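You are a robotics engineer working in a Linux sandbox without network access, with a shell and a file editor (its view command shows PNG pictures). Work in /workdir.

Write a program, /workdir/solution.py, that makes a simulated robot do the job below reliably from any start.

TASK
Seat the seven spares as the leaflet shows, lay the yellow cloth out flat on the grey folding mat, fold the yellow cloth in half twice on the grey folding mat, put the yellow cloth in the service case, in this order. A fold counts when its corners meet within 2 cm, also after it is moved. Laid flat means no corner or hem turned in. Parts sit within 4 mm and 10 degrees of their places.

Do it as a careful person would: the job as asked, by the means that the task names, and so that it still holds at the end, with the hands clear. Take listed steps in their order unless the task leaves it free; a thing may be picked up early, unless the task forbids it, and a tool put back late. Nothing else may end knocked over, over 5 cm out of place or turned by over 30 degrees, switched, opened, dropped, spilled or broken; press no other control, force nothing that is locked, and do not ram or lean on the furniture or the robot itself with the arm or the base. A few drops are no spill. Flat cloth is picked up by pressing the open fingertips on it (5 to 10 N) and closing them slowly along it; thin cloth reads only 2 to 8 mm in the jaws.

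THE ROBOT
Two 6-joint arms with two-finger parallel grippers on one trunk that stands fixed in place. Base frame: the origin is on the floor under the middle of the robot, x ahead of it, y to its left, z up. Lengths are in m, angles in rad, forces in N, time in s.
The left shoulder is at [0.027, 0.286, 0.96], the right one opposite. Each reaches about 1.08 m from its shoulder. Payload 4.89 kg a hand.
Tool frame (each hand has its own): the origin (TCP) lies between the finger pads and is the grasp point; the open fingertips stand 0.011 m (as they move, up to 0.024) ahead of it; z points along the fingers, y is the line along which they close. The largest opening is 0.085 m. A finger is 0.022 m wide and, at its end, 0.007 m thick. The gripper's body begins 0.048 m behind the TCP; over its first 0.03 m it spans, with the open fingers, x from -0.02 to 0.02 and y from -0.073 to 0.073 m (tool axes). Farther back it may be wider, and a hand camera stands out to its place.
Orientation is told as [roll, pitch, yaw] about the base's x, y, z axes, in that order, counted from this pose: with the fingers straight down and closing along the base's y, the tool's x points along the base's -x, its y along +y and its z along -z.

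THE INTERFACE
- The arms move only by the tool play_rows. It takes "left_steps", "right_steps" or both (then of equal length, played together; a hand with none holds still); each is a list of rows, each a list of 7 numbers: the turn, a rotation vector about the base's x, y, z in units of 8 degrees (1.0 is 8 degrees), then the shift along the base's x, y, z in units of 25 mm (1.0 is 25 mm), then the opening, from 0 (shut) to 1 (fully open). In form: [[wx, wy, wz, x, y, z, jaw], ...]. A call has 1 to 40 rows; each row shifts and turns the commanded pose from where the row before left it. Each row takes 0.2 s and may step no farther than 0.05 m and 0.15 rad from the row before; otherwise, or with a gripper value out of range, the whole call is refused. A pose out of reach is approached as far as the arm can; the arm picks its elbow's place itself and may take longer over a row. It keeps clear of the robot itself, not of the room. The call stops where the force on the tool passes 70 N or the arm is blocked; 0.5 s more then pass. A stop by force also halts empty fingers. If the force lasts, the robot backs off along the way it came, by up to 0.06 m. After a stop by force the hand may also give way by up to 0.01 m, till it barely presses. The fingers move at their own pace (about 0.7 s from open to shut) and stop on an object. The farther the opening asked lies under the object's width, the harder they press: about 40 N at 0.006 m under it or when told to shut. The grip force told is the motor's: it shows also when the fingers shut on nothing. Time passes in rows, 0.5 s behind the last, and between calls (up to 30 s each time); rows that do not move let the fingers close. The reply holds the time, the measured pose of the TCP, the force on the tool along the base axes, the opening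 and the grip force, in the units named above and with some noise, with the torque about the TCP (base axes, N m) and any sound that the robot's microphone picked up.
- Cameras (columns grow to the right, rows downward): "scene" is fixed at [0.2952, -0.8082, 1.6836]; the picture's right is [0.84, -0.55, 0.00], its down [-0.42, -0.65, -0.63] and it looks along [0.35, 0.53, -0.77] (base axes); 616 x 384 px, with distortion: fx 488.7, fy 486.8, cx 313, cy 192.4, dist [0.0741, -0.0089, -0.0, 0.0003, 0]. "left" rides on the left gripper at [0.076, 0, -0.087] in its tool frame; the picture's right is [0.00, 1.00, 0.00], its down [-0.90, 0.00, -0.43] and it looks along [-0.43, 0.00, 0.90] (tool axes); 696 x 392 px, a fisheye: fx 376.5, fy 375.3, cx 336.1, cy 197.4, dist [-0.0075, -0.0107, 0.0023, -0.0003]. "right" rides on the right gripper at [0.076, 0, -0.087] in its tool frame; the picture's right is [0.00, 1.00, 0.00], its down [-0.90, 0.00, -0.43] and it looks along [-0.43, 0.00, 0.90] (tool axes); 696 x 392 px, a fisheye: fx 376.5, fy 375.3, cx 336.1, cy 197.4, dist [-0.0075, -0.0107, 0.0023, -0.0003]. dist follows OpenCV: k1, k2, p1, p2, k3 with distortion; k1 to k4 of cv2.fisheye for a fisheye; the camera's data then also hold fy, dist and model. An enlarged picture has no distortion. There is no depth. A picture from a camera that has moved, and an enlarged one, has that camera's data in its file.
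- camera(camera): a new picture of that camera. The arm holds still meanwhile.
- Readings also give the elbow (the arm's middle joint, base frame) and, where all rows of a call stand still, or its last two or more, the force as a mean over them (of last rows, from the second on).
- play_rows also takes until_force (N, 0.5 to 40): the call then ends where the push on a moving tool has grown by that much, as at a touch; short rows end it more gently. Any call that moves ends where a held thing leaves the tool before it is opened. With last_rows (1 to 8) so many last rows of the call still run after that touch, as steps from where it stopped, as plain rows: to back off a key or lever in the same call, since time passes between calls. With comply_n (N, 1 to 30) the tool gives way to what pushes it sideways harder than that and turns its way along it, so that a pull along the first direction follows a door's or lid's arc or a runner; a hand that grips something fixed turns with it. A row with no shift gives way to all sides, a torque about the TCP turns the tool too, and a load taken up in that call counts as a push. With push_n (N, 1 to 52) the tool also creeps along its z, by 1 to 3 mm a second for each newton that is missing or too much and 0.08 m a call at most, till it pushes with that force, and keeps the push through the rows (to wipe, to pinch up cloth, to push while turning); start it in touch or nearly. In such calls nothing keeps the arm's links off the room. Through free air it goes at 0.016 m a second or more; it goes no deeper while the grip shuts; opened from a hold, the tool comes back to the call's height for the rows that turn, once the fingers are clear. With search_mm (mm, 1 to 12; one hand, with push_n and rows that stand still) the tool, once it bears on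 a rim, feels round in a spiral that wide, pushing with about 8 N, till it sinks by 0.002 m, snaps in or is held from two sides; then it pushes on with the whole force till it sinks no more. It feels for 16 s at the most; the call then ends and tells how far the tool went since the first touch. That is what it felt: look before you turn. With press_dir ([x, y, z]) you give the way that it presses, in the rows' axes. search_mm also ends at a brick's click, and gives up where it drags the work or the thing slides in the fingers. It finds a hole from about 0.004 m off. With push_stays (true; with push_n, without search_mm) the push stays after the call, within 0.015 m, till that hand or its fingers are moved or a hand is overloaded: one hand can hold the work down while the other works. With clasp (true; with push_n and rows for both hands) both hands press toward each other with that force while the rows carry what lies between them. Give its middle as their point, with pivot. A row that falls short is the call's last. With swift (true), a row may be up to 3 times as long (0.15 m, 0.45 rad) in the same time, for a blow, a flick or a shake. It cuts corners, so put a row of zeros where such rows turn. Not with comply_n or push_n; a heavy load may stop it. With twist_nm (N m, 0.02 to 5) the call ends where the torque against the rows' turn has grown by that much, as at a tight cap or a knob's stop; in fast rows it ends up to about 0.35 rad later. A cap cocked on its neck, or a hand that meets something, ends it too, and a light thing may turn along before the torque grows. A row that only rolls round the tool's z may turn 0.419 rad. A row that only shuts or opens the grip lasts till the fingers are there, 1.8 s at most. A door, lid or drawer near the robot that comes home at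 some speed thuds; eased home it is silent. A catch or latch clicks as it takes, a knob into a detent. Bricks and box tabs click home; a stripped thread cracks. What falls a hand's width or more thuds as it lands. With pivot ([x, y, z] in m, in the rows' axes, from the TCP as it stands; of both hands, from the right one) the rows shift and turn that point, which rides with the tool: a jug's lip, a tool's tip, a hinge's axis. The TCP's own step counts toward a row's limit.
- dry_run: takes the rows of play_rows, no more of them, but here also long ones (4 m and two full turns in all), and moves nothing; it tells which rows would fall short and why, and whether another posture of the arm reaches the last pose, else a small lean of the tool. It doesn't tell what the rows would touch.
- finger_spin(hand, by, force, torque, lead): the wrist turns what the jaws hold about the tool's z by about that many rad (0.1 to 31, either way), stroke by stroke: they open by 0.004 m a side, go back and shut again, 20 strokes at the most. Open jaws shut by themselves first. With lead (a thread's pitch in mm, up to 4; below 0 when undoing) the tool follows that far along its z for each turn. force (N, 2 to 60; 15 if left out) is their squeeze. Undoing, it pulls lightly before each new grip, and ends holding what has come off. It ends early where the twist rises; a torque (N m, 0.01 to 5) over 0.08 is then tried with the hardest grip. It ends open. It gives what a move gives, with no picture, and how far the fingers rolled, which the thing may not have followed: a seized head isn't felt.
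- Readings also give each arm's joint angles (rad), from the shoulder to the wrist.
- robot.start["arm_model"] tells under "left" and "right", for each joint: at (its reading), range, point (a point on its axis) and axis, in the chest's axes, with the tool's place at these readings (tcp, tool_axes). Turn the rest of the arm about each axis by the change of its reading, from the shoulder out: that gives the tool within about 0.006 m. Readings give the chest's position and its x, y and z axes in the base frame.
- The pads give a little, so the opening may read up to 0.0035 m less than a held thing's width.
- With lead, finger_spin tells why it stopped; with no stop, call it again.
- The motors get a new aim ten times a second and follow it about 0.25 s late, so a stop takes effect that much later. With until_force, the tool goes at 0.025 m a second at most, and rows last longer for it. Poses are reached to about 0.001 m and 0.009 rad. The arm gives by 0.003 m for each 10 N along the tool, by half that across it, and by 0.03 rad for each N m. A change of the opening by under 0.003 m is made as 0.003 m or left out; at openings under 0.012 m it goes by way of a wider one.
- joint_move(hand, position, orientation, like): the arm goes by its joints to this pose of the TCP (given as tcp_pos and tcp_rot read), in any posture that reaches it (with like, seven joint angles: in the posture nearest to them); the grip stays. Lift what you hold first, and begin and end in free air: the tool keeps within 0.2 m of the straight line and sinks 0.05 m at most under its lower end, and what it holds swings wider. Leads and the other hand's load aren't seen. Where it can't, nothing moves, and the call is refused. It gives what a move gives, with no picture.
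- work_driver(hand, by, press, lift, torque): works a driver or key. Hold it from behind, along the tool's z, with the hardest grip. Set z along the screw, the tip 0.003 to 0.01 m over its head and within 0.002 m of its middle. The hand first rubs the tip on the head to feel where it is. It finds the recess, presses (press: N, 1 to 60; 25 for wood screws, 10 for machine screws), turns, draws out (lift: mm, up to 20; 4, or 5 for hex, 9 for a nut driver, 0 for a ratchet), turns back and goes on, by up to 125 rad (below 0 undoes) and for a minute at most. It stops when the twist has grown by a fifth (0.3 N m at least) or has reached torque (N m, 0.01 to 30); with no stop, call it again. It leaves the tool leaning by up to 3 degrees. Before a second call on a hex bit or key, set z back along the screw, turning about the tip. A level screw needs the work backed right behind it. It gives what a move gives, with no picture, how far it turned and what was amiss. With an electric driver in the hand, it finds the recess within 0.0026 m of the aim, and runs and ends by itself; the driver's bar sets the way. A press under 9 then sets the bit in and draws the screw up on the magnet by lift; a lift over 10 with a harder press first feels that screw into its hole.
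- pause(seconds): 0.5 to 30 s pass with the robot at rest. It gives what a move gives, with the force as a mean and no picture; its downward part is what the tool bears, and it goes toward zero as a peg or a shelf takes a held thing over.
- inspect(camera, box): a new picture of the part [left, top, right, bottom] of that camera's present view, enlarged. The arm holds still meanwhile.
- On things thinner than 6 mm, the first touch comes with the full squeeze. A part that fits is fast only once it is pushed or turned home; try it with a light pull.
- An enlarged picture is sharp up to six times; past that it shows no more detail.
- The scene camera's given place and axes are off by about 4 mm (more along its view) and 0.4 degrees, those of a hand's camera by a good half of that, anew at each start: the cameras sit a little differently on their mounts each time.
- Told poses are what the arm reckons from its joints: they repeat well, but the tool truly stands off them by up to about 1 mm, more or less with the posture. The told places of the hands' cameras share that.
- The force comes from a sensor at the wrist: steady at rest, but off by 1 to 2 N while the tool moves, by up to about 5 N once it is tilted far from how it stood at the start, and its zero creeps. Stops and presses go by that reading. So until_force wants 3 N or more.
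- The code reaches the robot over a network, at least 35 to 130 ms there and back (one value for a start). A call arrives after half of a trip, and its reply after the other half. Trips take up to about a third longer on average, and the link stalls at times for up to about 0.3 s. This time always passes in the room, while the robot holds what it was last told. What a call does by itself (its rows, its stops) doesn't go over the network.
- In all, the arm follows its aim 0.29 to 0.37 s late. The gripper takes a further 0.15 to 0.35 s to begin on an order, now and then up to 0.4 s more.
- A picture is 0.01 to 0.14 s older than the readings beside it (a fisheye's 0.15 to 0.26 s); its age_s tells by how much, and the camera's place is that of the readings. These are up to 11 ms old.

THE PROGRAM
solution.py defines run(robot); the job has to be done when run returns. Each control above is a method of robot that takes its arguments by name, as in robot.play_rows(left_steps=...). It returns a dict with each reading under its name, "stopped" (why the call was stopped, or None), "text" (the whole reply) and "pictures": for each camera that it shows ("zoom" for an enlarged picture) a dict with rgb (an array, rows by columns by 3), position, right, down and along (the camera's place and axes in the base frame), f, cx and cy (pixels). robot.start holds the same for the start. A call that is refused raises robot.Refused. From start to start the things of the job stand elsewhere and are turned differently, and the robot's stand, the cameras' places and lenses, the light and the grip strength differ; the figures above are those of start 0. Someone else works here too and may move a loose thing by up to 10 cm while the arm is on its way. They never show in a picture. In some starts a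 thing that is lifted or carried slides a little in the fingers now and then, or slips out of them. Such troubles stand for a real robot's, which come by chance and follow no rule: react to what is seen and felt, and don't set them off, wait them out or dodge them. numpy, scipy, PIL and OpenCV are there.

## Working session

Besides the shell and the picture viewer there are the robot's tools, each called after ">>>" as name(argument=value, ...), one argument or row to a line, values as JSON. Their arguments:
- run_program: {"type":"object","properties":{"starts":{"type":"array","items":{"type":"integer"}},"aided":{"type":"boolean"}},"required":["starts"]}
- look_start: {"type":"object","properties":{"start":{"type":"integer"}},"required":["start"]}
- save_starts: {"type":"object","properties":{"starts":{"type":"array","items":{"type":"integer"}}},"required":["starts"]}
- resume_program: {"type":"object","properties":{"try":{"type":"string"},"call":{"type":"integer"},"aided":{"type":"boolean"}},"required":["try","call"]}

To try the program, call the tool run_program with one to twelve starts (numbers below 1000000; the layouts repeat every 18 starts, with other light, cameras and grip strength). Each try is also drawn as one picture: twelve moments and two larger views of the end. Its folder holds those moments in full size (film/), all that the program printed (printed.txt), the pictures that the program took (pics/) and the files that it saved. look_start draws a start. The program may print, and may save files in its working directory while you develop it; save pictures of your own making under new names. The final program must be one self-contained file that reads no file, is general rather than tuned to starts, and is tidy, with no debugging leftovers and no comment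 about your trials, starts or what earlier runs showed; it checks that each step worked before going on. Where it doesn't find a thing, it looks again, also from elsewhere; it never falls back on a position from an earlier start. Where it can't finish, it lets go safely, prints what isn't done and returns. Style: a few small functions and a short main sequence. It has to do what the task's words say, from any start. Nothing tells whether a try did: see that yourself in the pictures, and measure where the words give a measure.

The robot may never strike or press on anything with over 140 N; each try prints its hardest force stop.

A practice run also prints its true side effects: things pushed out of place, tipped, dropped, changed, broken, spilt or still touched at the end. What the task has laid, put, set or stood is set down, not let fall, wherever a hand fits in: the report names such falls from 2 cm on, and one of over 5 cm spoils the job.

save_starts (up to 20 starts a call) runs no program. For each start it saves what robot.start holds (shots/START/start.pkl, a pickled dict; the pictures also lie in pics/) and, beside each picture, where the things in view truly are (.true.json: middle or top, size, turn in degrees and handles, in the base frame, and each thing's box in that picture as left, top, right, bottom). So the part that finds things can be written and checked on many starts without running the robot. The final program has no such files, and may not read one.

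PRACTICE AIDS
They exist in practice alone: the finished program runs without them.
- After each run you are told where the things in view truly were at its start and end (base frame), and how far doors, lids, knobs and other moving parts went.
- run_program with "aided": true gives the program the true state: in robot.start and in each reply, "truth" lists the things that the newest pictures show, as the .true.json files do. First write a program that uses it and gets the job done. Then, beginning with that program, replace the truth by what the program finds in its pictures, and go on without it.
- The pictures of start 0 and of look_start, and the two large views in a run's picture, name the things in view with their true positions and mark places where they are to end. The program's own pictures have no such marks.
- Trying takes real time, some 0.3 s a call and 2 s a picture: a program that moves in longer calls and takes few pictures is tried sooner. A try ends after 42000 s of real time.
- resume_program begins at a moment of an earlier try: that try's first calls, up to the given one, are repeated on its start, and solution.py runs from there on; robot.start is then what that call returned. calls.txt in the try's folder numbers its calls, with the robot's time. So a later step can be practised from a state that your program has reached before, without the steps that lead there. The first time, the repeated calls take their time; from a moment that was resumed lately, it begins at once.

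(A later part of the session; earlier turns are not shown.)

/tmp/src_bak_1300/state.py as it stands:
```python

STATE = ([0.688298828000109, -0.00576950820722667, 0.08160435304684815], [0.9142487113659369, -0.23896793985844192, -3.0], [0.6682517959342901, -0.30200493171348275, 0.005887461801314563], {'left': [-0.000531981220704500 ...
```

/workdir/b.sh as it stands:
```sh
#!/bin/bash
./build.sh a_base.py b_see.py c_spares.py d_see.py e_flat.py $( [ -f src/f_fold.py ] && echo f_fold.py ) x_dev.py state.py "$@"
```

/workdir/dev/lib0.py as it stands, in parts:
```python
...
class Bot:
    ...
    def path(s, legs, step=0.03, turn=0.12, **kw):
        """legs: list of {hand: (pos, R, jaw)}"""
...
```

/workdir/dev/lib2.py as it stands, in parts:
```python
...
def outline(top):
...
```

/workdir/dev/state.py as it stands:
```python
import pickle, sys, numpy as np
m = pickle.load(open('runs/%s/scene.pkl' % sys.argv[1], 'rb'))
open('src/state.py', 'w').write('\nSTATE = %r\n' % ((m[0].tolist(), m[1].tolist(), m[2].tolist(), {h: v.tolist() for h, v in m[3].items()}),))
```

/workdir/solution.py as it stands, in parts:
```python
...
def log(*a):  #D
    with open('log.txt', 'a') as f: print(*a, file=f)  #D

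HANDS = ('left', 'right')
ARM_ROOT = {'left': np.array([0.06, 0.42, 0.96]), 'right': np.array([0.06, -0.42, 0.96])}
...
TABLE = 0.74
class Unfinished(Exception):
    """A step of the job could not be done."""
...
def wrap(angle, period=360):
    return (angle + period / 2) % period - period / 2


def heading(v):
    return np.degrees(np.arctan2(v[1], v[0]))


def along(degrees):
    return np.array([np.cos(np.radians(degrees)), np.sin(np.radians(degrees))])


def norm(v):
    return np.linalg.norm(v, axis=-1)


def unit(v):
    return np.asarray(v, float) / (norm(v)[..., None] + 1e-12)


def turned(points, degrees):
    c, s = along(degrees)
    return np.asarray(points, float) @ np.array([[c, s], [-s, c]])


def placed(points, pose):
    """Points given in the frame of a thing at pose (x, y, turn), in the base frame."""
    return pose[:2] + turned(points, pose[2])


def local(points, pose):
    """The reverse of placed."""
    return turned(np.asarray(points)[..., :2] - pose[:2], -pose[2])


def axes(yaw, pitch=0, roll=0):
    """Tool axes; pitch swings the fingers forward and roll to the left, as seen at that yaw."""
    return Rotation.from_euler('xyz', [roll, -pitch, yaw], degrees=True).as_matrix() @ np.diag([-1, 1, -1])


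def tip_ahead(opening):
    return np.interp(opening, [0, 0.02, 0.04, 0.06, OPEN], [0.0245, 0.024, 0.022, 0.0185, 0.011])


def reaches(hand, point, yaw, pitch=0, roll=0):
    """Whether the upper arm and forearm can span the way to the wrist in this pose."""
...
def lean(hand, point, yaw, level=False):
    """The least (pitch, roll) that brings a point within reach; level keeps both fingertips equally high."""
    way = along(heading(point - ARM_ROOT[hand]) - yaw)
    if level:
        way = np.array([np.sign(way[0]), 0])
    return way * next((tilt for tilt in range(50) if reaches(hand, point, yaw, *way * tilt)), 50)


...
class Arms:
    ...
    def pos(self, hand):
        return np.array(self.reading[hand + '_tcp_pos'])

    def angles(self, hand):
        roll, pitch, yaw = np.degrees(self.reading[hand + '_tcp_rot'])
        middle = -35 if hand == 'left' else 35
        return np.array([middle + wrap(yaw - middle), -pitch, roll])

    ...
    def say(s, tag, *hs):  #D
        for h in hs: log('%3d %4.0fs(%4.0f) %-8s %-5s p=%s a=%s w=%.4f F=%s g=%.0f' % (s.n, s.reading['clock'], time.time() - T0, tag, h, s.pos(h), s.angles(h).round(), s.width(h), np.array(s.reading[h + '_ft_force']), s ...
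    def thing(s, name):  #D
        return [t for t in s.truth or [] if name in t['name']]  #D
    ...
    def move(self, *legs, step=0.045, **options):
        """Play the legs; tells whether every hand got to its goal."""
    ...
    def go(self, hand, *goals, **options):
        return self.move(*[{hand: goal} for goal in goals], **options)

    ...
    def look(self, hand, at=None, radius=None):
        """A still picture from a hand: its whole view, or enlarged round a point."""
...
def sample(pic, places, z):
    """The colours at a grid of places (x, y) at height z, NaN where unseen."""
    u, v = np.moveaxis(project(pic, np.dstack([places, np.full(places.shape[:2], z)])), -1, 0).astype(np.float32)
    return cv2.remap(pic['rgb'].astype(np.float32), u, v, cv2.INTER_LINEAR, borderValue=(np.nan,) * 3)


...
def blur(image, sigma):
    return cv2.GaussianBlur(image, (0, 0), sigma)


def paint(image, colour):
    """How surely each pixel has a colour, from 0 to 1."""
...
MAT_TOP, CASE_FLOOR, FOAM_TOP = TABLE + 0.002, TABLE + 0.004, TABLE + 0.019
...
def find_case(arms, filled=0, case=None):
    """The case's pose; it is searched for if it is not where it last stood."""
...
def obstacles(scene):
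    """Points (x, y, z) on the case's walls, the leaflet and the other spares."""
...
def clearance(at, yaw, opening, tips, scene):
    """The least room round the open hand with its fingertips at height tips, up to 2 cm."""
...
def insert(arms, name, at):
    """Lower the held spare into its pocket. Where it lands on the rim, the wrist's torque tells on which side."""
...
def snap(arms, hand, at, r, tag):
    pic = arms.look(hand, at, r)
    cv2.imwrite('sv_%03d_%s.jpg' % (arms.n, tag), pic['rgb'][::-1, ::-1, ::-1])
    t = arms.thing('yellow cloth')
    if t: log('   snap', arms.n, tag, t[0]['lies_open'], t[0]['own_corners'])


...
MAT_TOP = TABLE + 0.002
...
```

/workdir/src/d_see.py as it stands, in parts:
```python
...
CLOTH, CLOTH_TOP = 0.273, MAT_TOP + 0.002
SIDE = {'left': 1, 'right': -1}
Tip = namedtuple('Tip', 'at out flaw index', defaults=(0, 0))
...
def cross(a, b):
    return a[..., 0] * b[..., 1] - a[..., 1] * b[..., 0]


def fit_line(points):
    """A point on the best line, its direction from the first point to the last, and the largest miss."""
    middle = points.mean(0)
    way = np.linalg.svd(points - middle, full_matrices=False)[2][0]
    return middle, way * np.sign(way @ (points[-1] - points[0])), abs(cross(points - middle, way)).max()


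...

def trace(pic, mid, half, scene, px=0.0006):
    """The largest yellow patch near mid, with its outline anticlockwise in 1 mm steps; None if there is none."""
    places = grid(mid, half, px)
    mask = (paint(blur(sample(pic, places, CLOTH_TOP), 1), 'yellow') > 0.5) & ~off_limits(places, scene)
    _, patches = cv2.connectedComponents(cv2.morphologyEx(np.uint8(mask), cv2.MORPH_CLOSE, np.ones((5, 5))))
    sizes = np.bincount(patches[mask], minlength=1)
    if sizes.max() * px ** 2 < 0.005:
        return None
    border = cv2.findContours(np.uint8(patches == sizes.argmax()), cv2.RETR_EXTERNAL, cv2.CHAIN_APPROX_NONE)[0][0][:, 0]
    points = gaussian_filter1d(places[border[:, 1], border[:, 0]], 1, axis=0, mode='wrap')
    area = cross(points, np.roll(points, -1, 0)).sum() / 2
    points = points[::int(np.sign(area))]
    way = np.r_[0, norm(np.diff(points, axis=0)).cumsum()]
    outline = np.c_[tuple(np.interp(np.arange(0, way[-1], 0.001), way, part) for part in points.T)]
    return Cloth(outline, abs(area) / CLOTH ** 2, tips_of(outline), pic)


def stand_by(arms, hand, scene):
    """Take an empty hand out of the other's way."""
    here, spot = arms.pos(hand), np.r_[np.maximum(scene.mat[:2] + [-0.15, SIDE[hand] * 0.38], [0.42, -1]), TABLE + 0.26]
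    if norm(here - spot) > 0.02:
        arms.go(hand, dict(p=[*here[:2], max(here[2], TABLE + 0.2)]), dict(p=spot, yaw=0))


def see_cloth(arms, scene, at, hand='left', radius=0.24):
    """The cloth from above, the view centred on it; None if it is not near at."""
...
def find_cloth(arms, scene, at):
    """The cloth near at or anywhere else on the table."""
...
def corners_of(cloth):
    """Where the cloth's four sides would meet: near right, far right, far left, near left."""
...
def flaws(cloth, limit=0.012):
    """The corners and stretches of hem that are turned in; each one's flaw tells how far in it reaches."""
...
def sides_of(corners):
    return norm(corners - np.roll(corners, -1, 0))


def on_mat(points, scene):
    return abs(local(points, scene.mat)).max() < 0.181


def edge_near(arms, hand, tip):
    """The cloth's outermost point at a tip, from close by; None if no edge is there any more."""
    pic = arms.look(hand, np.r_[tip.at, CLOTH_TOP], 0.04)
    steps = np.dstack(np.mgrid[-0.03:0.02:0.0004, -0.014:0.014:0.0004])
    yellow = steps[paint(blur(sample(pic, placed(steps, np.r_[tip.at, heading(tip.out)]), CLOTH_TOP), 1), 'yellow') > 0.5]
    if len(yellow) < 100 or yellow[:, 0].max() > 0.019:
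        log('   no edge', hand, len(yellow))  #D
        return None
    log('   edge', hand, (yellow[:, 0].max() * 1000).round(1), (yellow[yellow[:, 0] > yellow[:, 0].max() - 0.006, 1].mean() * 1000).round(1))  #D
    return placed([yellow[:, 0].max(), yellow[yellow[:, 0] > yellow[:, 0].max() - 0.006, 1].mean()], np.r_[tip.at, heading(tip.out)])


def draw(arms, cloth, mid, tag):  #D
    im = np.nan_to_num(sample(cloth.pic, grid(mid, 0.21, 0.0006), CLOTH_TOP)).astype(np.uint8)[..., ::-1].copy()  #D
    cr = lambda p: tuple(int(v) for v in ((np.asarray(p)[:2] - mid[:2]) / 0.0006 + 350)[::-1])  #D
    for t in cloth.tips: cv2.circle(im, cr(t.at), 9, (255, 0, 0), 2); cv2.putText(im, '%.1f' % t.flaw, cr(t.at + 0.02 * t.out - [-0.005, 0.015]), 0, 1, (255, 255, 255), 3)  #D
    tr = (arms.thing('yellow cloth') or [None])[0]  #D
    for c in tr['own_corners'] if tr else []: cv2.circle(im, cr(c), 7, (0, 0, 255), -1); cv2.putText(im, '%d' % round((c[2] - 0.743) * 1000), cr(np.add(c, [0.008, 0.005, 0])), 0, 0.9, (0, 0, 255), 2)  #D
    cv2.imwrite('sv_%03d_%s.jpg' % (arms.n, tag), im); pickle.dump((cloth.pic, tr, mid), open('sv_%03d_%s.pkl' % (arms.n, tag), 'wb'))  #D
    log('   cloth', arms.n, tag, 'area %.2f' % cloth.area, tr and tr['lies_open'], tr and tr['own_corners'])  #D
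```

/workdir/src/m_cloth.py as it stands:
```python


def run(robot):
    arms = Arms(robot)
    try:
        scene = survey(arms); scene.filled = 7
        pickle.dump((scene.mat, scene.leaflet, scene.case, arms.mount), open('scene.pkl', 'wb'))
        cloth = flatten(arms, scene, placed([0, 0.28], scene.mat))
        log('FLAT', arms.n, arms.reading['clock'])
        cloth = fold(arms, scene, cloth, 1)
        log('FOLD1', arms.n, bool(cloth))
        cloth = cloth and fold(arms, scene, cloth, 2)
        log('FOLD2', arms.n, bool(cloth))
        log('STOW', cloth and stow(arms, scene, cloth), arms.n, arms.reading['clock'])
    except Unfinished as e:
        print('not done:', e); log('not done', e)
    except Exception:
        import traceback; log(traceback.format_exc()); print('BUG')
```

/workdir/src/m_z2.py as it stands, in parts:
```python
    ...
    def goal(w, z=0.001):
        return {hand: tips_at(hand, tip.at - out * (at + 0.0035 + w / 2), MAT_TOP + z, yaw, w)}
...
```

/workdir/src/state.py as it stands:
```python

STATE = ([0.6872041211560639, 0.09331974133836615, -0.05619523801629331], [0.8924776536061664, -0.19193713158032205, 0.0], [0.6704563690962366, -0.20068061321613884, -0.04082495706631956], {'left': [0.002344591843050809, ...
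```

View /tmp/a.png

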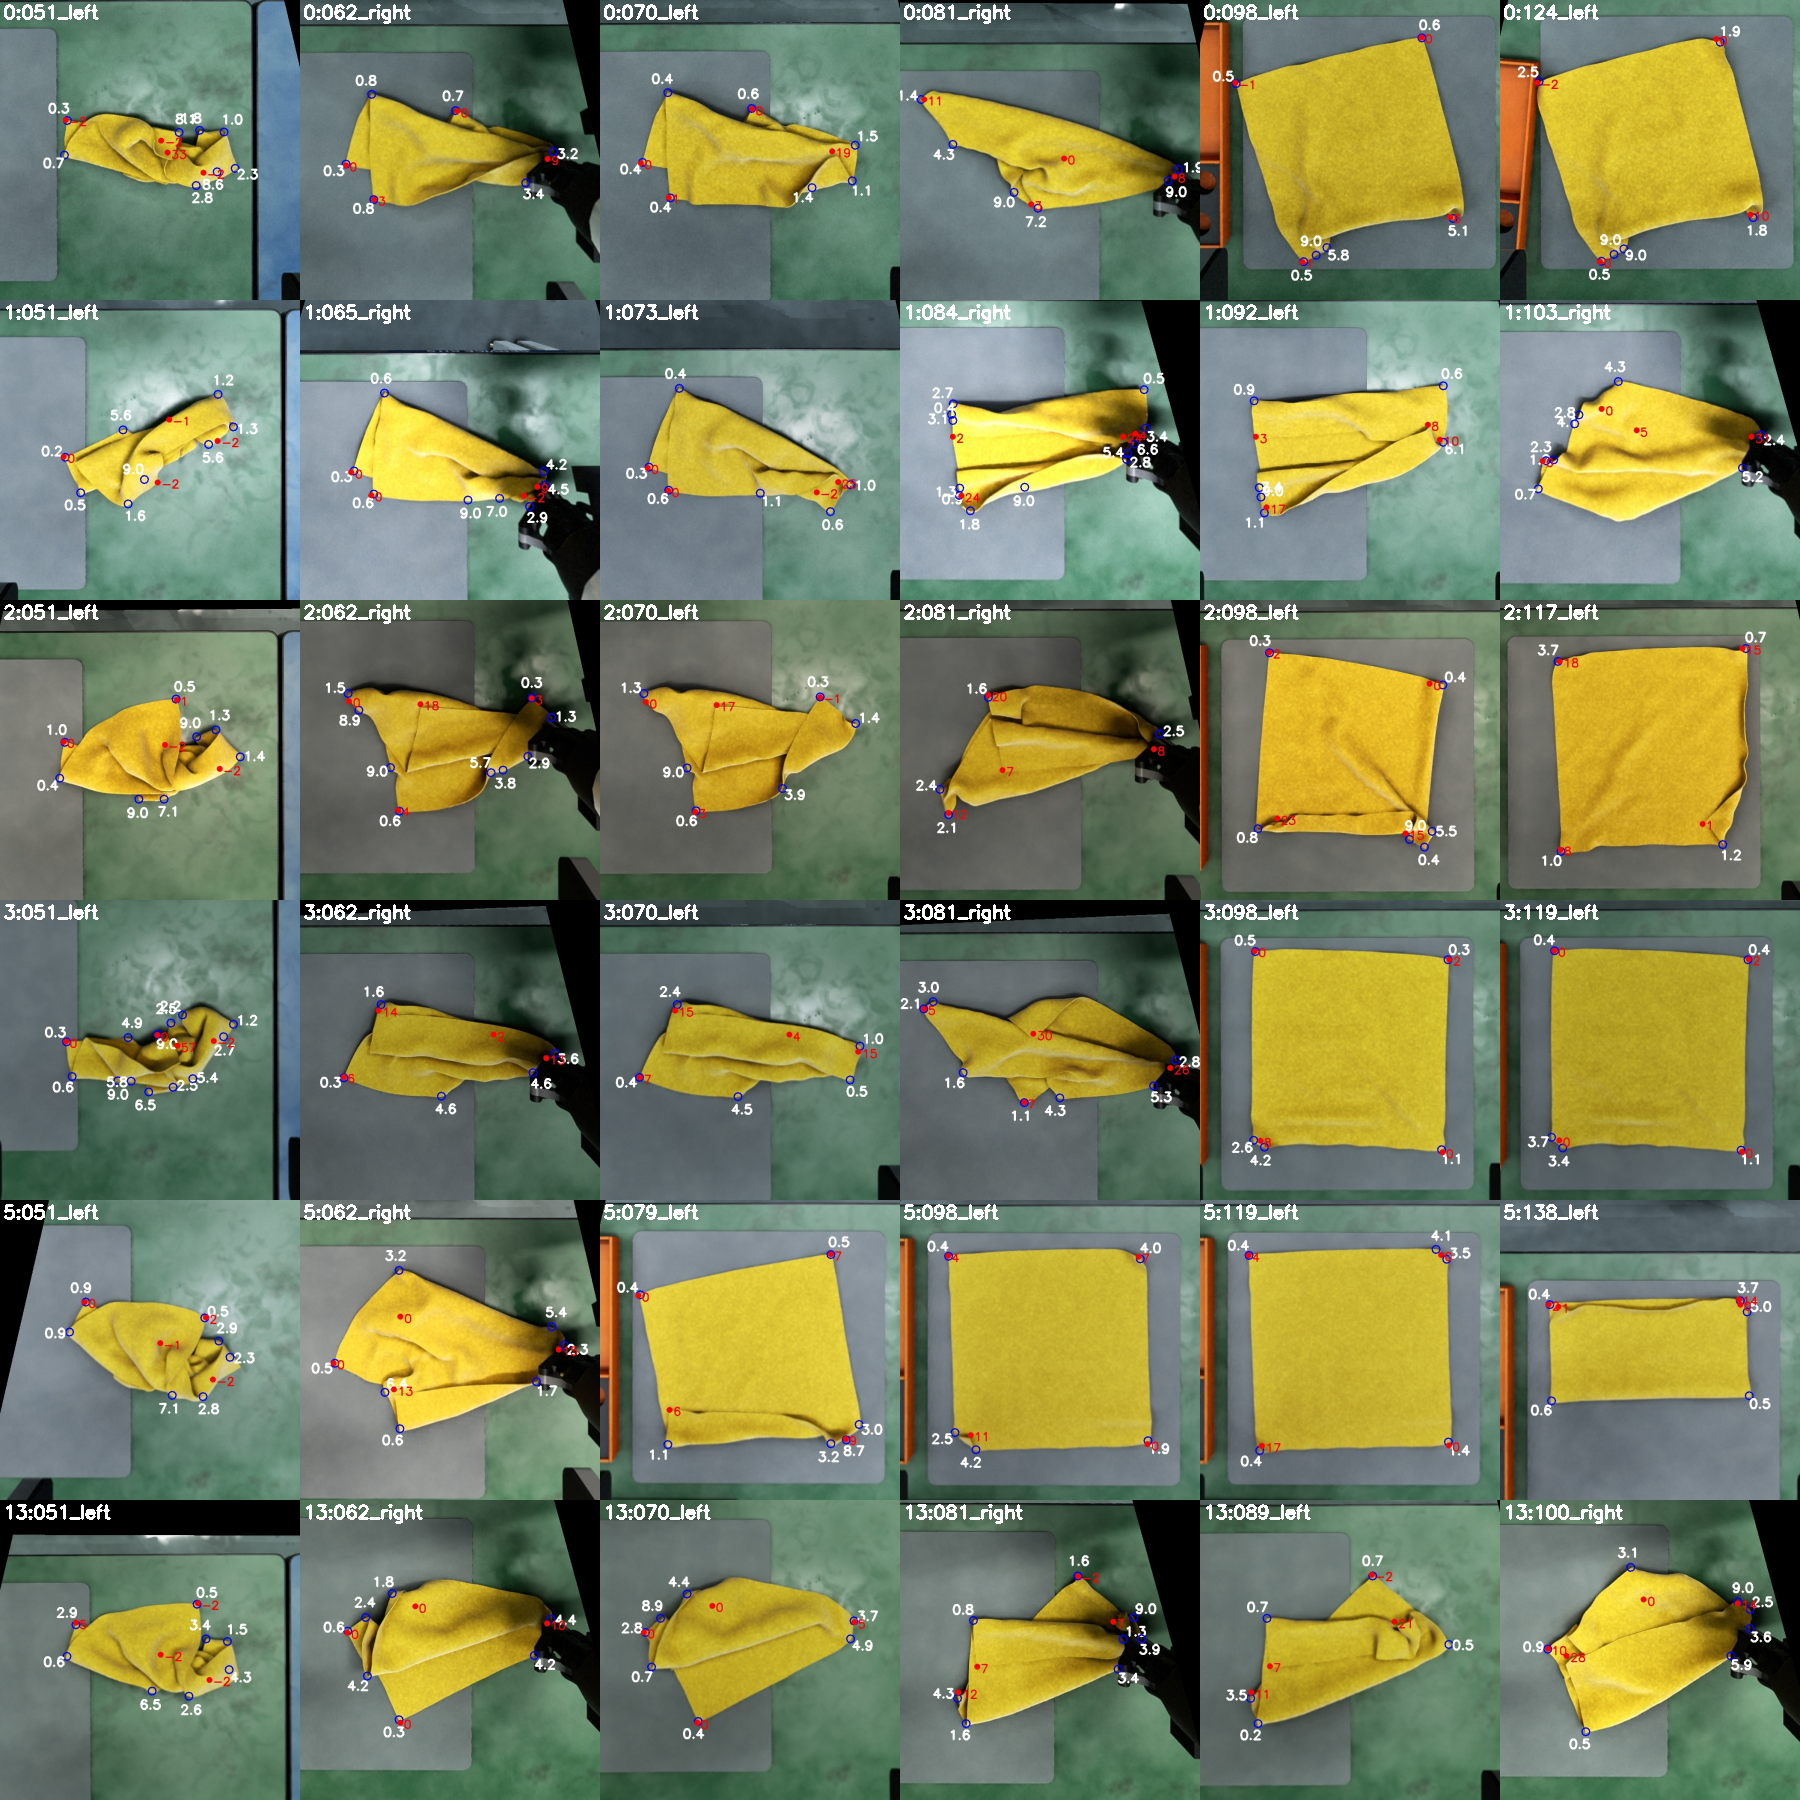

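```bash
cd /workdir; cp -r src /tmp/src_bak_1500; python3 - <<'E'
import re
s=open('src/d_see.py').read()
a=s.index('def edge_near'); b=s.index('def draw(')
s=s[:a]+'''def edge_near(arms, hand, at, out):
    """Where the cloth ends on the way out through a point, from close by; None if no edge is there any more."""
    pic = arms.look(hand, np.r_[at, CLOTH_TOP], 0.04)
    steps = np.dstack(np.mgrid[-0.025:0.02:0.0004, -0.011:0.011:0.0004])
    image = np.nan_to_num(blur(sample(pic, placed(steps, np.r_[at, heading(out)]), CLOTH_TOP), 1))
    yellow = paint(image, 'yellow') > 0.5
    covered = (yellow & (image[..., 0] > 0.45 * np.percentile(yellow * image[..., 0], 90))).mean(1) > 0.1
    ends = np.flatnonzero(covered[:-1] & ~covered[1:])
    log('   edge', hand, (steps[ends, 0, 0] * 1000).round(1))  #D
    return at + steps[ends[0], 0, 0] * out if len(ends) else None


'''+s[b:]
s=s.replace('''def trace(pic''','''def beside(cloth, tip, way):
    """The hem next to a tip, onward (1) or back (-1) along the outline: a pinch at a corner would leave it curled."""
    points = cloth.outline.take(tip.index + way * np.arange(65), 0, mode='wrap')
    return Tip(points[48], turned(fit_line(points[32:][::way])[1], -90), tip.flaw + fit_line(points[6:])[2] / 0.003, tip.index)


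def trace(pic''')
s=s.replace('''def on_mat(points, scene):
    return abs(local(points, scene.mat)).max() < 0.181


''','')
open('src/d_see.py','w').write(s)
E
cat > src/e_flat.py <<'E'


# ---------------------------------------------------------------- handling the cloth

BITE = 0.037


def cloth_place(scene):
    """Where the flat cloth's middle is to be: on the mat, a little toward where both arms reach best."""
    return scene.mat[:2] + [np.clip(0.3 * (0.6 - scene.mat[0]), -0.017, 0.017), 0]


def tips_at(hand, at, z, yaw, opening, roll=0):
    """The goal that sets the fingertips at height z, either side of a point."""
    way = np.sign(along(yaw) @ (at - ARM_ROOT[hand][:2]))
    pitch = way * next((tilt for tilt in range(50) if reaches(hand, np.r_[at, z + 0.04], yaw, way * tilt, roll)), 50)
    frame = axes(yaw, pitch, roll)
    low = 0.008 * abs(frame[2, 0]) + 0.007 * abs(frame[2, 1])
    return dict(p=np.r_[at, z + low] - frame[:, 2] * tip_ahead(opening), yaw=yaw, tilt=(pitch, roll), w=opening)


def far_yaws(scene):
    """The hands' yaws at the far hem. Where the right one must lean, its camera is turned away from the case."""
    return dict(left=-90, right=90 if reaches('right', np.r_[cloth_place(scene) + [0.12, -0.085], TABLE + 0.05], 90, 6) else -90)


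def raised(goals, dz, **leg):
    return {**{hand: {**goal, 'p': goal['p'] + [0, 0, dz]} for hand, goal in goals.items()}, **leg}


def each(hands, n=None, **goal):
    return {**dict.fromkeys(hands, goal), 'n': n} if n else dict.fromkeys(hands, goal)


def has_cloth(arms, *hands):
    return all(arms.jaw[hand] == 0 and arms.width(hand) > 0.0009 for hand in hands)


def closing_way(yaw, tip):
    """The line along which the fingers close at a yaw, pointing outward at a tip."""
    return along(yaw + 90) * np.sign(along(yaw + 90) @ tip.out)


def hand_yaw(hand, tip, usual, scene):
    """The yaw that closes the fingers most nearly across a tip, near the usual one, and what it costs in awkwardness."""
    def cost(yaw):
        pitch = abs(lean(hand, np.r_[tip.at, MAT_TOP + 0.04], yaw, level=True)[0])
        room = clearance(tip.at - 0.015 * tip.out, yaw, 0.042, MAT_TOP, scene)
        camera = norm(obstacles(scene) - [*tip.at - 0.076 * along(yaw), TABLE + 0.11 - 0.0015 * pitch]).min()
        return (abs(wrap(yaw - 90 - heading(tip.out), 180)) / 30 + max(0, abs(yaw - usual) - 75) / 30 + max(0, pitch - 20) / 5
                + 9 * (room < 0.003) + 9 * (camera < 0.035))

    yaws = -35 * SIDE[hand] + wrap(heading(tip.out) + np.arange(0, 360, 15) + 35 * SIDE[hand])
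    return min((cost(yaw), yaw) for yaw in yaws if abs(yaw + 35 * SIDE[hand]) < 145)[::-1]


def hover(arms, goals):
    """Bring hands from wherever they are to 5 cm over their goals; tells whether they got there."""
    far = {hand: goal for hand, goal in goals.items() if norm((arms.pos(hand) - goal['p'])[:2]) > 0.06}
    rise = {hand: dict(by=[0, 0, max(0, TABLE + 0.16 - arms.pos(hand)[2])]) for hand in far}
    return arms.move(*([rise, raised(far, 0.14)] if far else []), raised(goals, 0.05))


def pinch(arms, tips, yaws, layers=1, roll=1.5):
    """Pinch the cloth at tips: one finger presses on it while the other ploughs the edge up against that one."""
    opening = BITE + 0.003
    for _ in range(3):
        hands = [hand for hand in tips if not has_cloth(arms, hand)]
        outs = {hand: closing_way(yaws[hand], tips[hand]) for hand in hands}

        def goals(places):
            return {hand: tips_at(hand, places[hand] + outs[hand] * (opening / 2 - BITE), MAT_TOP + 0.003 + 0.001 * layers,
                                  yaws[hand], opening, -roll * along(yaws[hand] + 90) @ outs[hand]) for hand in hands}

        if not hover(arms, goals({hand: tips[hand].at for hand in hands})):
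            return False
        places = {hand: edge_near(arms, hand, tips[hand].at, outs[hand]) for hand in hands}
        if any(place is None for place in places.values()):
            return False
        down = goals(places)
        arms.move(raised(down, 0.025), raised(down, 0.006, step=0.01), raised(down, 0, n=3))
        closing = {hand: dict(by=[*outs[hand] * (0.014 - opening) / 2, 0], w=0.014) for hand in hands}
        arms.move(each(hands, 4), {**closing, 'n': 5}, each(hands, w=0), push_n=7)
        arms.say('shut', *hands)  #D
        arms.move(each(hands, 2, by=[0, 0, 0.02]))
        arms.say('pinch', *hands)  #D
        if has_cloth(arms, *tips):
            return True
    return False


def release(arms):
    """Lower whatever holds the cloth to the table, open it and lift it clear."""
    for hand in HANDS:
        if arms.jaw[hand] == 0:
            if has_cloth(arms, hand) and arms.pos(hand)[2] > TABLE + 0.05:
                arms.go(hand, dict(p=[*arms.pos(hand)[:2], TABLE + 0.04]), step=0.005, until_force=4)
            arms.go(hand, dict(w=0.04), dict(by=[0, 0, 0.06]))


def iron(arms, tips, yaws, layers):
    """Pin the cloth with one fingertip, skim outward with the other and press it down on what is turned up at the tips."""
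    outs = {hand: closing_way(yaws[hand], tip) for hand, tip in tips.items()}
    inside = np.clip(max(tip.flaw for tip in tips.values()) + 0.04, 0.06, 0.09)

    def goals(opening, skim):
        roll = np.degrees(skim / (opening + 0.007))
        return {hand: tips_at(hand, tip.at + outs[hand] * (opening / 2 - inside), MAT_TOP + 0.001 * layers + skim / 2, yaws[hand], opening,
                              roll * along(yaws[hand] + 90) @ outs[hand]) for hand, tip in tips.items()}

    if hover(arms, goals(0.016, 0.004)):
        arms.move(raised(goals(0.016, 0.004), 0.014, step=0.02), raised(goals(0.016, 0.004), 0.001, n=3))
        stroke_out = [{**goals(opening, 0.004), 'n': 3} for opening in np.linspace(0.016, inside - 0.012, 5)[1:]]
        arms.move(each(tips, 3), *stroke_out, each(tips, 2), {**goals(inside - 0.012, 0), 'n': 4}, each(tips, 3), push_n=6)
        arms.say('ironed', *tips)  #D
        arms.move(each(tips, 3, by=[0, 0, 0.05]))


def leaning(hems, yaws, short, z, roll, opening=0):
    """Goals short of where the hems are to lie, with the hands leaning ahead by roll, as far as there is room before the trunk."""
    goals = {}
    for hand, hem in hems.items():
        at = hem.at - short * hem.out
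        most = np.interp(at[0], [0.37, 0.47], [18, 45]) if hem.out[0] < -0.5 else 45
        goals[hand] = tips_at(hand, at, MAT_TOP + z, yaws[hand], opening, -min(roll, most) * np.sign(along(yaws[hand] + 90) @ hem.out))
    return goals


def lay_off(arms, hems, yaws, layers, roll):
    """Open wide without dragging the cloth, brush the pinched hems down ahead and iron them."""
    z = 0.004 * layers + 0.022
    arms.move({**leaning(hems, yaws, BITE + 0.014, z, roll, 0.04), 'n': 4}, each(hems, 5),
              {**leaning(hems, yaws, 0.001, z, roll, 0.04), 'n': 5}, each(hems, 3), each(hems, 3, by=[0, 0, 0.04]))
    for h in hems: snap(arms, h, np.r_[hems[h].at - 0.03 * hems[h].out, 0.75], 0.07, 'off' + h[0]) if SNAP else 0  #D
    iron(arms, hems, yaws, max(1, 2 * layers))
SNAP = 0  #D


def nearer_hand(at, scene):
    return 'left' if at[1] > scene.mat[1] - 0.2 and norm(at - ARM_ROOT['left'][:2]) < norm(at - ARM_ROOT['right'][:2]) + 0.15 else 'right'


def smooth(arms, scene, tips):
    """Iron at each of the tips in turn."""
    for tip in sorted(tips, key=lambda tip: (tip.at[1] > scene.mat[1] - 0.05, heading(tip.out))):
        hand = 'left' if tip.at[1] > scene.mat[1] - 0.05 else 'right'
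        yaw, cost = hand_yaw(hand, tip._replace(at=tip.at + 0.01 * tip.out), arms.angles(hand)[0], scene)
        stand_by(arms, HANDS[hand == 'left'], scene)
        log('   iron', hand, tip, round(yaw), round(cost, 1))  #D
        if cost < 6:
            iron(arms, {hand: tip}, {hand: yaw}, 1)


# ---------------------------------------------------------------- laying the cloth flat

def trail(arms, scene, hand):
    """Let the cloth hang from one hand and draw it out along the mat; tells whether it is still held."""
    def at(y, z):
        return dict(p=[scene.mat[0] - 0.03, scene.mat[1] + y, z], yaw=0)

    here = arms.pos(hand)
    arms.go(hand, dict(p=[*(here[:2] + at(-0.12, 0)['p'][:2]) / 2, TABLE + 0.36]), at(-0.17, TABLE + 0.43), step=0.04)
    if has_cloth(arms, hand):
        arms.go(hand, at(-0.05, TABLE + 0.36), at(0.22, TABLE + 0.08), at(0.26, TABLE + 0.035), step=0.035)
    arms.say('trailed', hand)  #D
    return has_cloth(arms, hand)


def lay(arms, scene, slack):
    """Stretch the cloth between both hands, let it hang before the table and draw it over the edge onto the mat."""
    start, span = (arms.pos('left') + arms.pos('right'))[:2] / 2, (arms.pos('left') - arms.pos('right'))[:2]
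    yaws, width, turn = far_yaws(scene), norm(span), wrap(heading(span) - 90)
    edge, (x, y) = scene.mat[0] - 0.218, cloth_place(scene)

    def both(x, z, y=y, skew=0):
        return {hand: dict(p=[*[x, y] + side * along(90 + skew) * width / 2, TABLE + z], yaw=yaws[hand]) for hand, side in SIDE.items()}

    legs = []
    for part in 0.25, 0.5, 0.75, 1:
        at = start + part * ([edge + 0.1, y] - start)
        legs.append(both(at[0], min(0.34, 0.06 + 0.4 * part), at[1], (1 - part) * turn))
        for hand in HANDS:
            legs[-1][hand]['yaw'] += (1 - part) * (arms.angles(hand)[0] - yaws[hand])
    arms.move(*legs, step=0.04)
    if slack:
        width = max(width, 0.3)
        arms.move(both(edge + 0.1, 0.34), step=0.005, until_force=3)
        arms.say('taut', *HANDS)  #D
        width = arms.pos('left')[1] - arms.pos('right')[1] - 0.005
    log('   span %.3f' % width)  #D
    if has_cloth(arms, *HANDS):
        arms.move(both(edge - 0.04, 0.33), both(edge - 0.04, np.interp(edge, [0.27, 0.35], [0.14, 0.08])))
        arms.move(both(edge + 0.05, 0.07), step=0.04)
    hems = {hand: Tip(np.array([x + CLOTH / 2, y + side * width / 2]), along(0)) for hand, side in SIDE.items()}
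    arms.move({**leaning(hems, yaws, 0.11, 0.03, 0), 'step': 0.035}, {**leaning(hems, yaws, BITE, 0.012, 0), 'step': 0.02})
    arms.say('laid', *HANDS)  #D
    for h in hems: snap(arms, h, np.r_[hems[h].at - 0.03 * hems[h].out, 0.75], 0.07, 'laid' + h[0]) if SNAP else 0  #D
    lay_off(arms, hems, yaws, 0, 0)


def best_hem(cloth, scene):
    """Two grips on the stretch of outline most like a whole hem, for the left and the right hand, and the hands' yaws; or None."""
    pairs = []
    for a, b in permutations(cloth.tips, 2):
        span = a.at - b.at
        if 0.2 < norm(span) < 0.3 and abs(wrap(heading(span) - 80)) < 90:
            way = 1 if cross(span, cloth.outline.mean(0) - b.at) < 0 else -1
            hem = cloth.outline.take(a.index + way * np.arange(way * (b.index - a.index) % len(cloth.outline)), 0, mode='wrap')
            tips = dict(left=beside(cloth, a, way), right=beside(cloth, b, -way))
            cost = sum(tip.flaw for tip in tips.values()) / 4 + max(0, abs(norm(span) - CLOTH) - 0.005) / 0.015
            cost += abs(cross(hem - b.at, unit(span))).max() / 0.015 + abs(wrap(heading(span) - 90)) / 60
            pairs.append((cost + 2 * (way < 0), len(pairs), tips, heading(span) - 90))
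    for cost, _, tips, turn in sorted(pairs)[:4]:
        fits = {hand: hand_yaw(hand, tip, far_yaws(scene)[hand] + turn, scene) for hand, tip in tips.items()}
        log('   pair %.1f' % cost, tips['left'].at, tips['right'].at, fits)  #D
        if max(fit[1] for fit in fits.values()) < 3:
            return tips, {hand: fit[0] for hand, fit in fits.items()}
    return None


def take_corner(arms, scene, cloth, last):
    """Pinch beside the likeliest corner with one hand, far from the last grip if there was one; gives that hand or None."""
    def cost(tip):
        far = sum(norm(cloth.outline[tip.index] - place) for place in last)
        return tip.flaw - far / 0.02 + hand_yaw(nearer_hand(tip.at, scene), tip, 0, scene)[1]

    tip = min((beside(cloth, tip, way) for tip in cloth.tips for way in (1, -1)), key=cost)
    hand = nearer_hand(tip.at, scene)
    yaw, cost = hand_yaw(hand, tip, 0, scene)
    log('   corner', hand, tip, yaw, cost)  #D
    stand_by(arms, HANDS[hand == 'left'], scene)
    return hand if cost < 8 and pinch(arms, {hand: tip}, {hand: yaw}) else None


def take_neighbour(arms, scene):
    """With the cloth trailing from the left hand, pinch it with the right beside the next corner, or where that should be."""
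    held = arms.pos('left')[:2]
    cloth = see_cloth(arms, scene, held - [0, 0.2], 'right')
    if cloth is None or norm(cloth.outline - held).max() < 0.27:
        return False
    reach = norm(cloth.outline - held)
    axis, ring = unit(cloth.outline[reach.argmax()] - held), np.flatnonzero(abs(reach - 0.22) < 0.02)
    widest = ring[abs(cross(cloth.outline[ring] - held, axis)).argmax()]
    ends = [Tip(cloth.outline[widest], axis, 2, widest)] + [tip for tip in cloth.tips if 0.18 < norm(tip.at - held) < 0.27]
    tips = [min((beside(cloth, end, way) for way in (1, -1)), key=lambda tip: norm(tip.at - held)) for end in ends]
    tip = min(tips, key=lambda tip: tip.flaw + max(0, 0.16 - norm(tip.at - held)) / 0.01)
    yaw, cost = hand_yaw('right', tip, heading(held - tip.at) - 90 + far_yaws(scene)['right'], scene)
    log('   neighbour', tip, yaw, cost, norm(tip.at - held).round(3))  #D
    return cost < 4 and pinch(arms, {'right': tip}, {'right': yaw})


def in_place(cloth, scene):
    """Whether the cloth lies square and well within the mat."""
    corners = local(corners_of(cloth), scene.mat)
    return abs(corners).max() < 0.172 and abs(wrap(heading(corners[1] - corners[0]))) < 6


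def lies_flat(cloth):
    return abs(sides_of(corners_of(cloth)) - CLOTH - 0.004).max() < 0.007 and not flaws(cloth, 0.016)


def flatten(arms, scene, at):
    """Lay the cloth out flat on the mat, taking it up again by a better hem until it is."""
    last, areas = [], [0]
    for _ in range(24):
        cloth = find_cloth(arms, scene, at)
        at = cloth_place(scene)
        if cloth.area > 0.95 and in_place(cloth, scene):
            found = flaws(cloth)
            if 0 < len(found) <= 3:
                smooth(arms, scene, found)
                cloth = find_cloth(arms, scene, at)
            if in_place(cloth, scene) and lies_flat(cloth):
                return cloth
        gaining = cloth.area > 0.5 and (len(areas) < 3 or cloth.area > min(0.85, max(areas[:-1]) + 0.05))
        grips = gaining and best_hem(cloth, scene)
        last, areas = last * (not grips), areas + [cloth.area] if grips else [0]
        if grips:
            if pinch(arms, *grips):
                lay(arms, scene, cloth.area < 0.85)
        else:
            hand = take_corner(arms, scene, cloth, last)
            last = [arms.pos(hand)[:2]] if hand and trail(arms, scene, hand) else []
            if last and hand == 'left' and take_neighbour(arms, scene):
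                lay(arms, scene, True)
                last = []
        release(arms)
    raise Unfinished('the cloth could not be laid flat')
E
cat > src/f_fold.py <<'E'


# ---------------------------------------------------------------- folding and stowing the cloth

def turn_over(arms, hems, targets, layers):
    """Carry the pinched hems over onto their targets, leaning so that they come to lie the other way up."""
    yaws = {hand: arms.angles(hand)[0] for hand in hems}

    def at(part, z, roll):
        places = {hand: Tip(hem.at - 2 * BITE * hem.out + part * (targets[hand].at - hem.at + 2 * BITE * hem.out), -hem.out)
                  for hand, hem in hems.items()}
        return leaning(places, yaws, BITE, z, roll)

    arms.move(at(0.2, 0.065, 0), step=0.02)
    if has_cloth(arms, *hems):
        arms.move(at(0.5, 0.09, 15), {**at(0.8, 0.05, 36), 'step': 0.015}, {**at(1, 0.004 * layers + 0.011, 45), 'step': 0.015}, step=0.02)
        arms.say('over', *hems)  #D
        if has_cloth(arms, *hems):
            lay_off(arms, targets, yaws, layers, 45)
            return True
        arms.move(at(0.5, 0.09, 15), at(0.2, 0.05, 0), step=0.02)
    arms.move(at(0, 0.012, 0), step=0.015)
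    return False


def fold(arms, scene, cloth, layers):
    """Fold the flat cloth from far to near, or the doubled one from right to left."""
    near_right, far_right, far_left, near_left = corners_of(cloth)
    if layers == 2:
        moving, still, parts = (near_right, far_right), (near_left, far_left), dict(left=0.5)
    else:
        moving, still, parts = (far_right, far_left), (near_right, near_left), dict(left=0.8, right=0.2)
    out = unit(sum(moving) - sum(still))
    hems = {hand: Tip(moving[0] + part * (moving[1] - moving[0]), out) for hand, part in parts.items()}
    targets = {hand: Tip(still[0] + part * (still[1] - still[0]), -out) for hand, part in parts.items()}
    yaws = {hand: heading(out) + (90 if layers == 2 else far_yaws(scene)[hand]) for hand in hems}
    if not (pinch(arms, hems, yaws, layers, 2.5 * layers - 1) and turn_over(arms, hems, targets, layers)):
        release(arms)
        return None
    cloth = find_cloth(arms, scene, sum(still) / 2 + CLOTH / 4 * out)
    flaws(cloth); truth_gaps(arms)  #D
    return cloth


def stow(arms, scene, cloth):
    """Draw the folded cloth by its crease over the case's rim and lay it in the large compartment."""
    stand_by(arms, 'left', scene)
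    scene.case = find_case(arms, scene.filled, scene.case)
    near_right, far_right, _, _ = corners_of(cloth)
    crease = Tip((near_right + far_right) / 2, turned(unit(far_right - near_right), -90))
    if not pinch(arms, {'right': crease}, {'right': wrap(heading(crease.out) + 90)}, 4, 6):
        release(arms)
        return False

    def over(y, z):
        return tips_at('right', placed([-0.059, y - 0.036], scene.case), z, scene.case[2], 0)

    arms.go('right', tips_at('right', crease.at + 0.02 * crease.out, MAT_TOP + 0.06, arms.angles('right')[0], 0),
            over(0.11, MAT_TOP + 0.06), step=0.02)
    arms.go('right', over(0.02, CASE_FLOOR + 0.05), over(0, CASE_FLOOR + 0.025), over(0, CASE_FLOOR + 0.01), step=0.015)
    arms.say('stowed', 'right')  #D
    arms.move(each(['right'], 5, w=0.05, by=[*-0.018 * along(scene.case[2] + 90), 0]), each(['right'], 3), each(['right'], 5, by=[0, 0, 0.08]))
    cloth = see_cloth(arms, scene, placed([-0.059, 0], scene.case), 'right', 0.14)
    if cloth: flaws(cloth); log('   in case', local(cloth.outline, scene.case).min(0), local(cloth.outline, scene.case).max(0)); truth_gaps(arms)  #D
    return True


def truth_gaps(arms):  #D
    for t in arms.thing('yellow cloth'):  #D
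        C = np.array(t['own_corners']); log('   GAPS', [round(norm(C[i] - C[j]) * 1000) for i, j in ((0, 1), (2, 3), (1, 2), (3, 0), (0, 2), (1, 3))], 'z', ((C[:, 2] - 0.743) * 1000).round(), t['lies_open'])  #D
E
./b.sh m_cloth.py; python3 - <<'E'
import sys; sys.path.insert(0,'/workdir')
import solution as S, numpy as np
from types import SimpleNamespace as N
for k,m in {0:(0.688,-0.007),1:(0.788,0.143),2:(0.638,0.143),3:(0.788,0.093),4:(0.738,-0.007),5:(0.688,0.093),7:(0.738,0.043),8:(0.788,-0.007),13:(0.738,0.193),14:(0.688,0.193),17:(0.488,0.143)}.items():
    sc=N(mat=np.r_[m,0]); y=S.far_yaws(sc); c=S.cloth_place(sc)
    print(k,y,[[S.tips_at(h,c+[dx,s*0.085],0.75,y[h],0)['tilt'][0] for dx in (0.1,0.12,0.136)] for h,s in S.SIDE.items()])
E
```

```text
1390 solution.py
0 {'left': -90, 'right': 90} [[np.float64(0.0), np.float64(0.0), np.float64(0.0)], [np.float64(0.0), np.float64(0.0), np.float64(0.0)]]
1 {'left': -90, 'right': -90} [[np.float64(0.0), np.float64(0.0), np.float64(0.0)], [np.float64(-19.0), np.float64(-30.0), np.float64(-41.0)]]
2 {'left': -90, 'right': 90} [[np.float64(0.0), np.float64(0.0), np.float64(0.0)], [np.float64(0.0), np.float64(0.0), np.float64(0.0)]]
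3 {'left': -90, 'right': -90} [[np.float64(0.0), np.float64(0.0), np.float64(0.0)], [np.float64(-7.0), np.float64(-17.0), np.float64(-27.0)]]
4 {'left': -90, 'right': 90} [[np.float64(0.0), np.float64(0.0), np.float64(0.0)], [np.float64(0.0), np.float64(0.0), np.float64(0.0)]]
5 {'left': -90, 'right': 90} [[np.float64(0.0), np.float64(0.0), np.float64(0.0)], [np.float64(0.0), np.float64(0.0), np.float64(0.0)]]
7 {'left': -90, 'right': 90} [[np.float64(0.0), np.float64(0.0), np.float64(0.0)], [np.float64(0.0), np.float64(0.0), np.float64(0.0)]]
8 {'left': -90, 'right': 90} [[np.float64(0.0), np.float64(0.0), np.float64(7.0)], [np.float64(0.0), np.float64(0.0), np.float64(3.0)]]
13 {'left': -90, 'right': -90} [[np.float64(0.0), np.float64(0.0), np.float64(0.0)], [np.float64(-10.0), np.float64(-18.0), np.float64(-25.0)]]
14 {'left': -90, 'right': 90} [[np.float64(0.0), np.float64(0.0), np.float64(0.0)], [np.float64(0.0), np.float64(0.0), np.float64(5.0)]]
17 {'left': -90, 'right': 90} [[np.float64(0.0), np.float64(0.0), np.float64(0.0)], [np.float64(0.0), np.float64(0.0), np.float64(0.0)]]
```

```bash
cd /workdir; sed -i 's/^SNAP = 0  #D/SNAP = 1  #D/' src/e_flat.py; ./b.sh m_cloth.py
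```

```text
1390 solution.py
```

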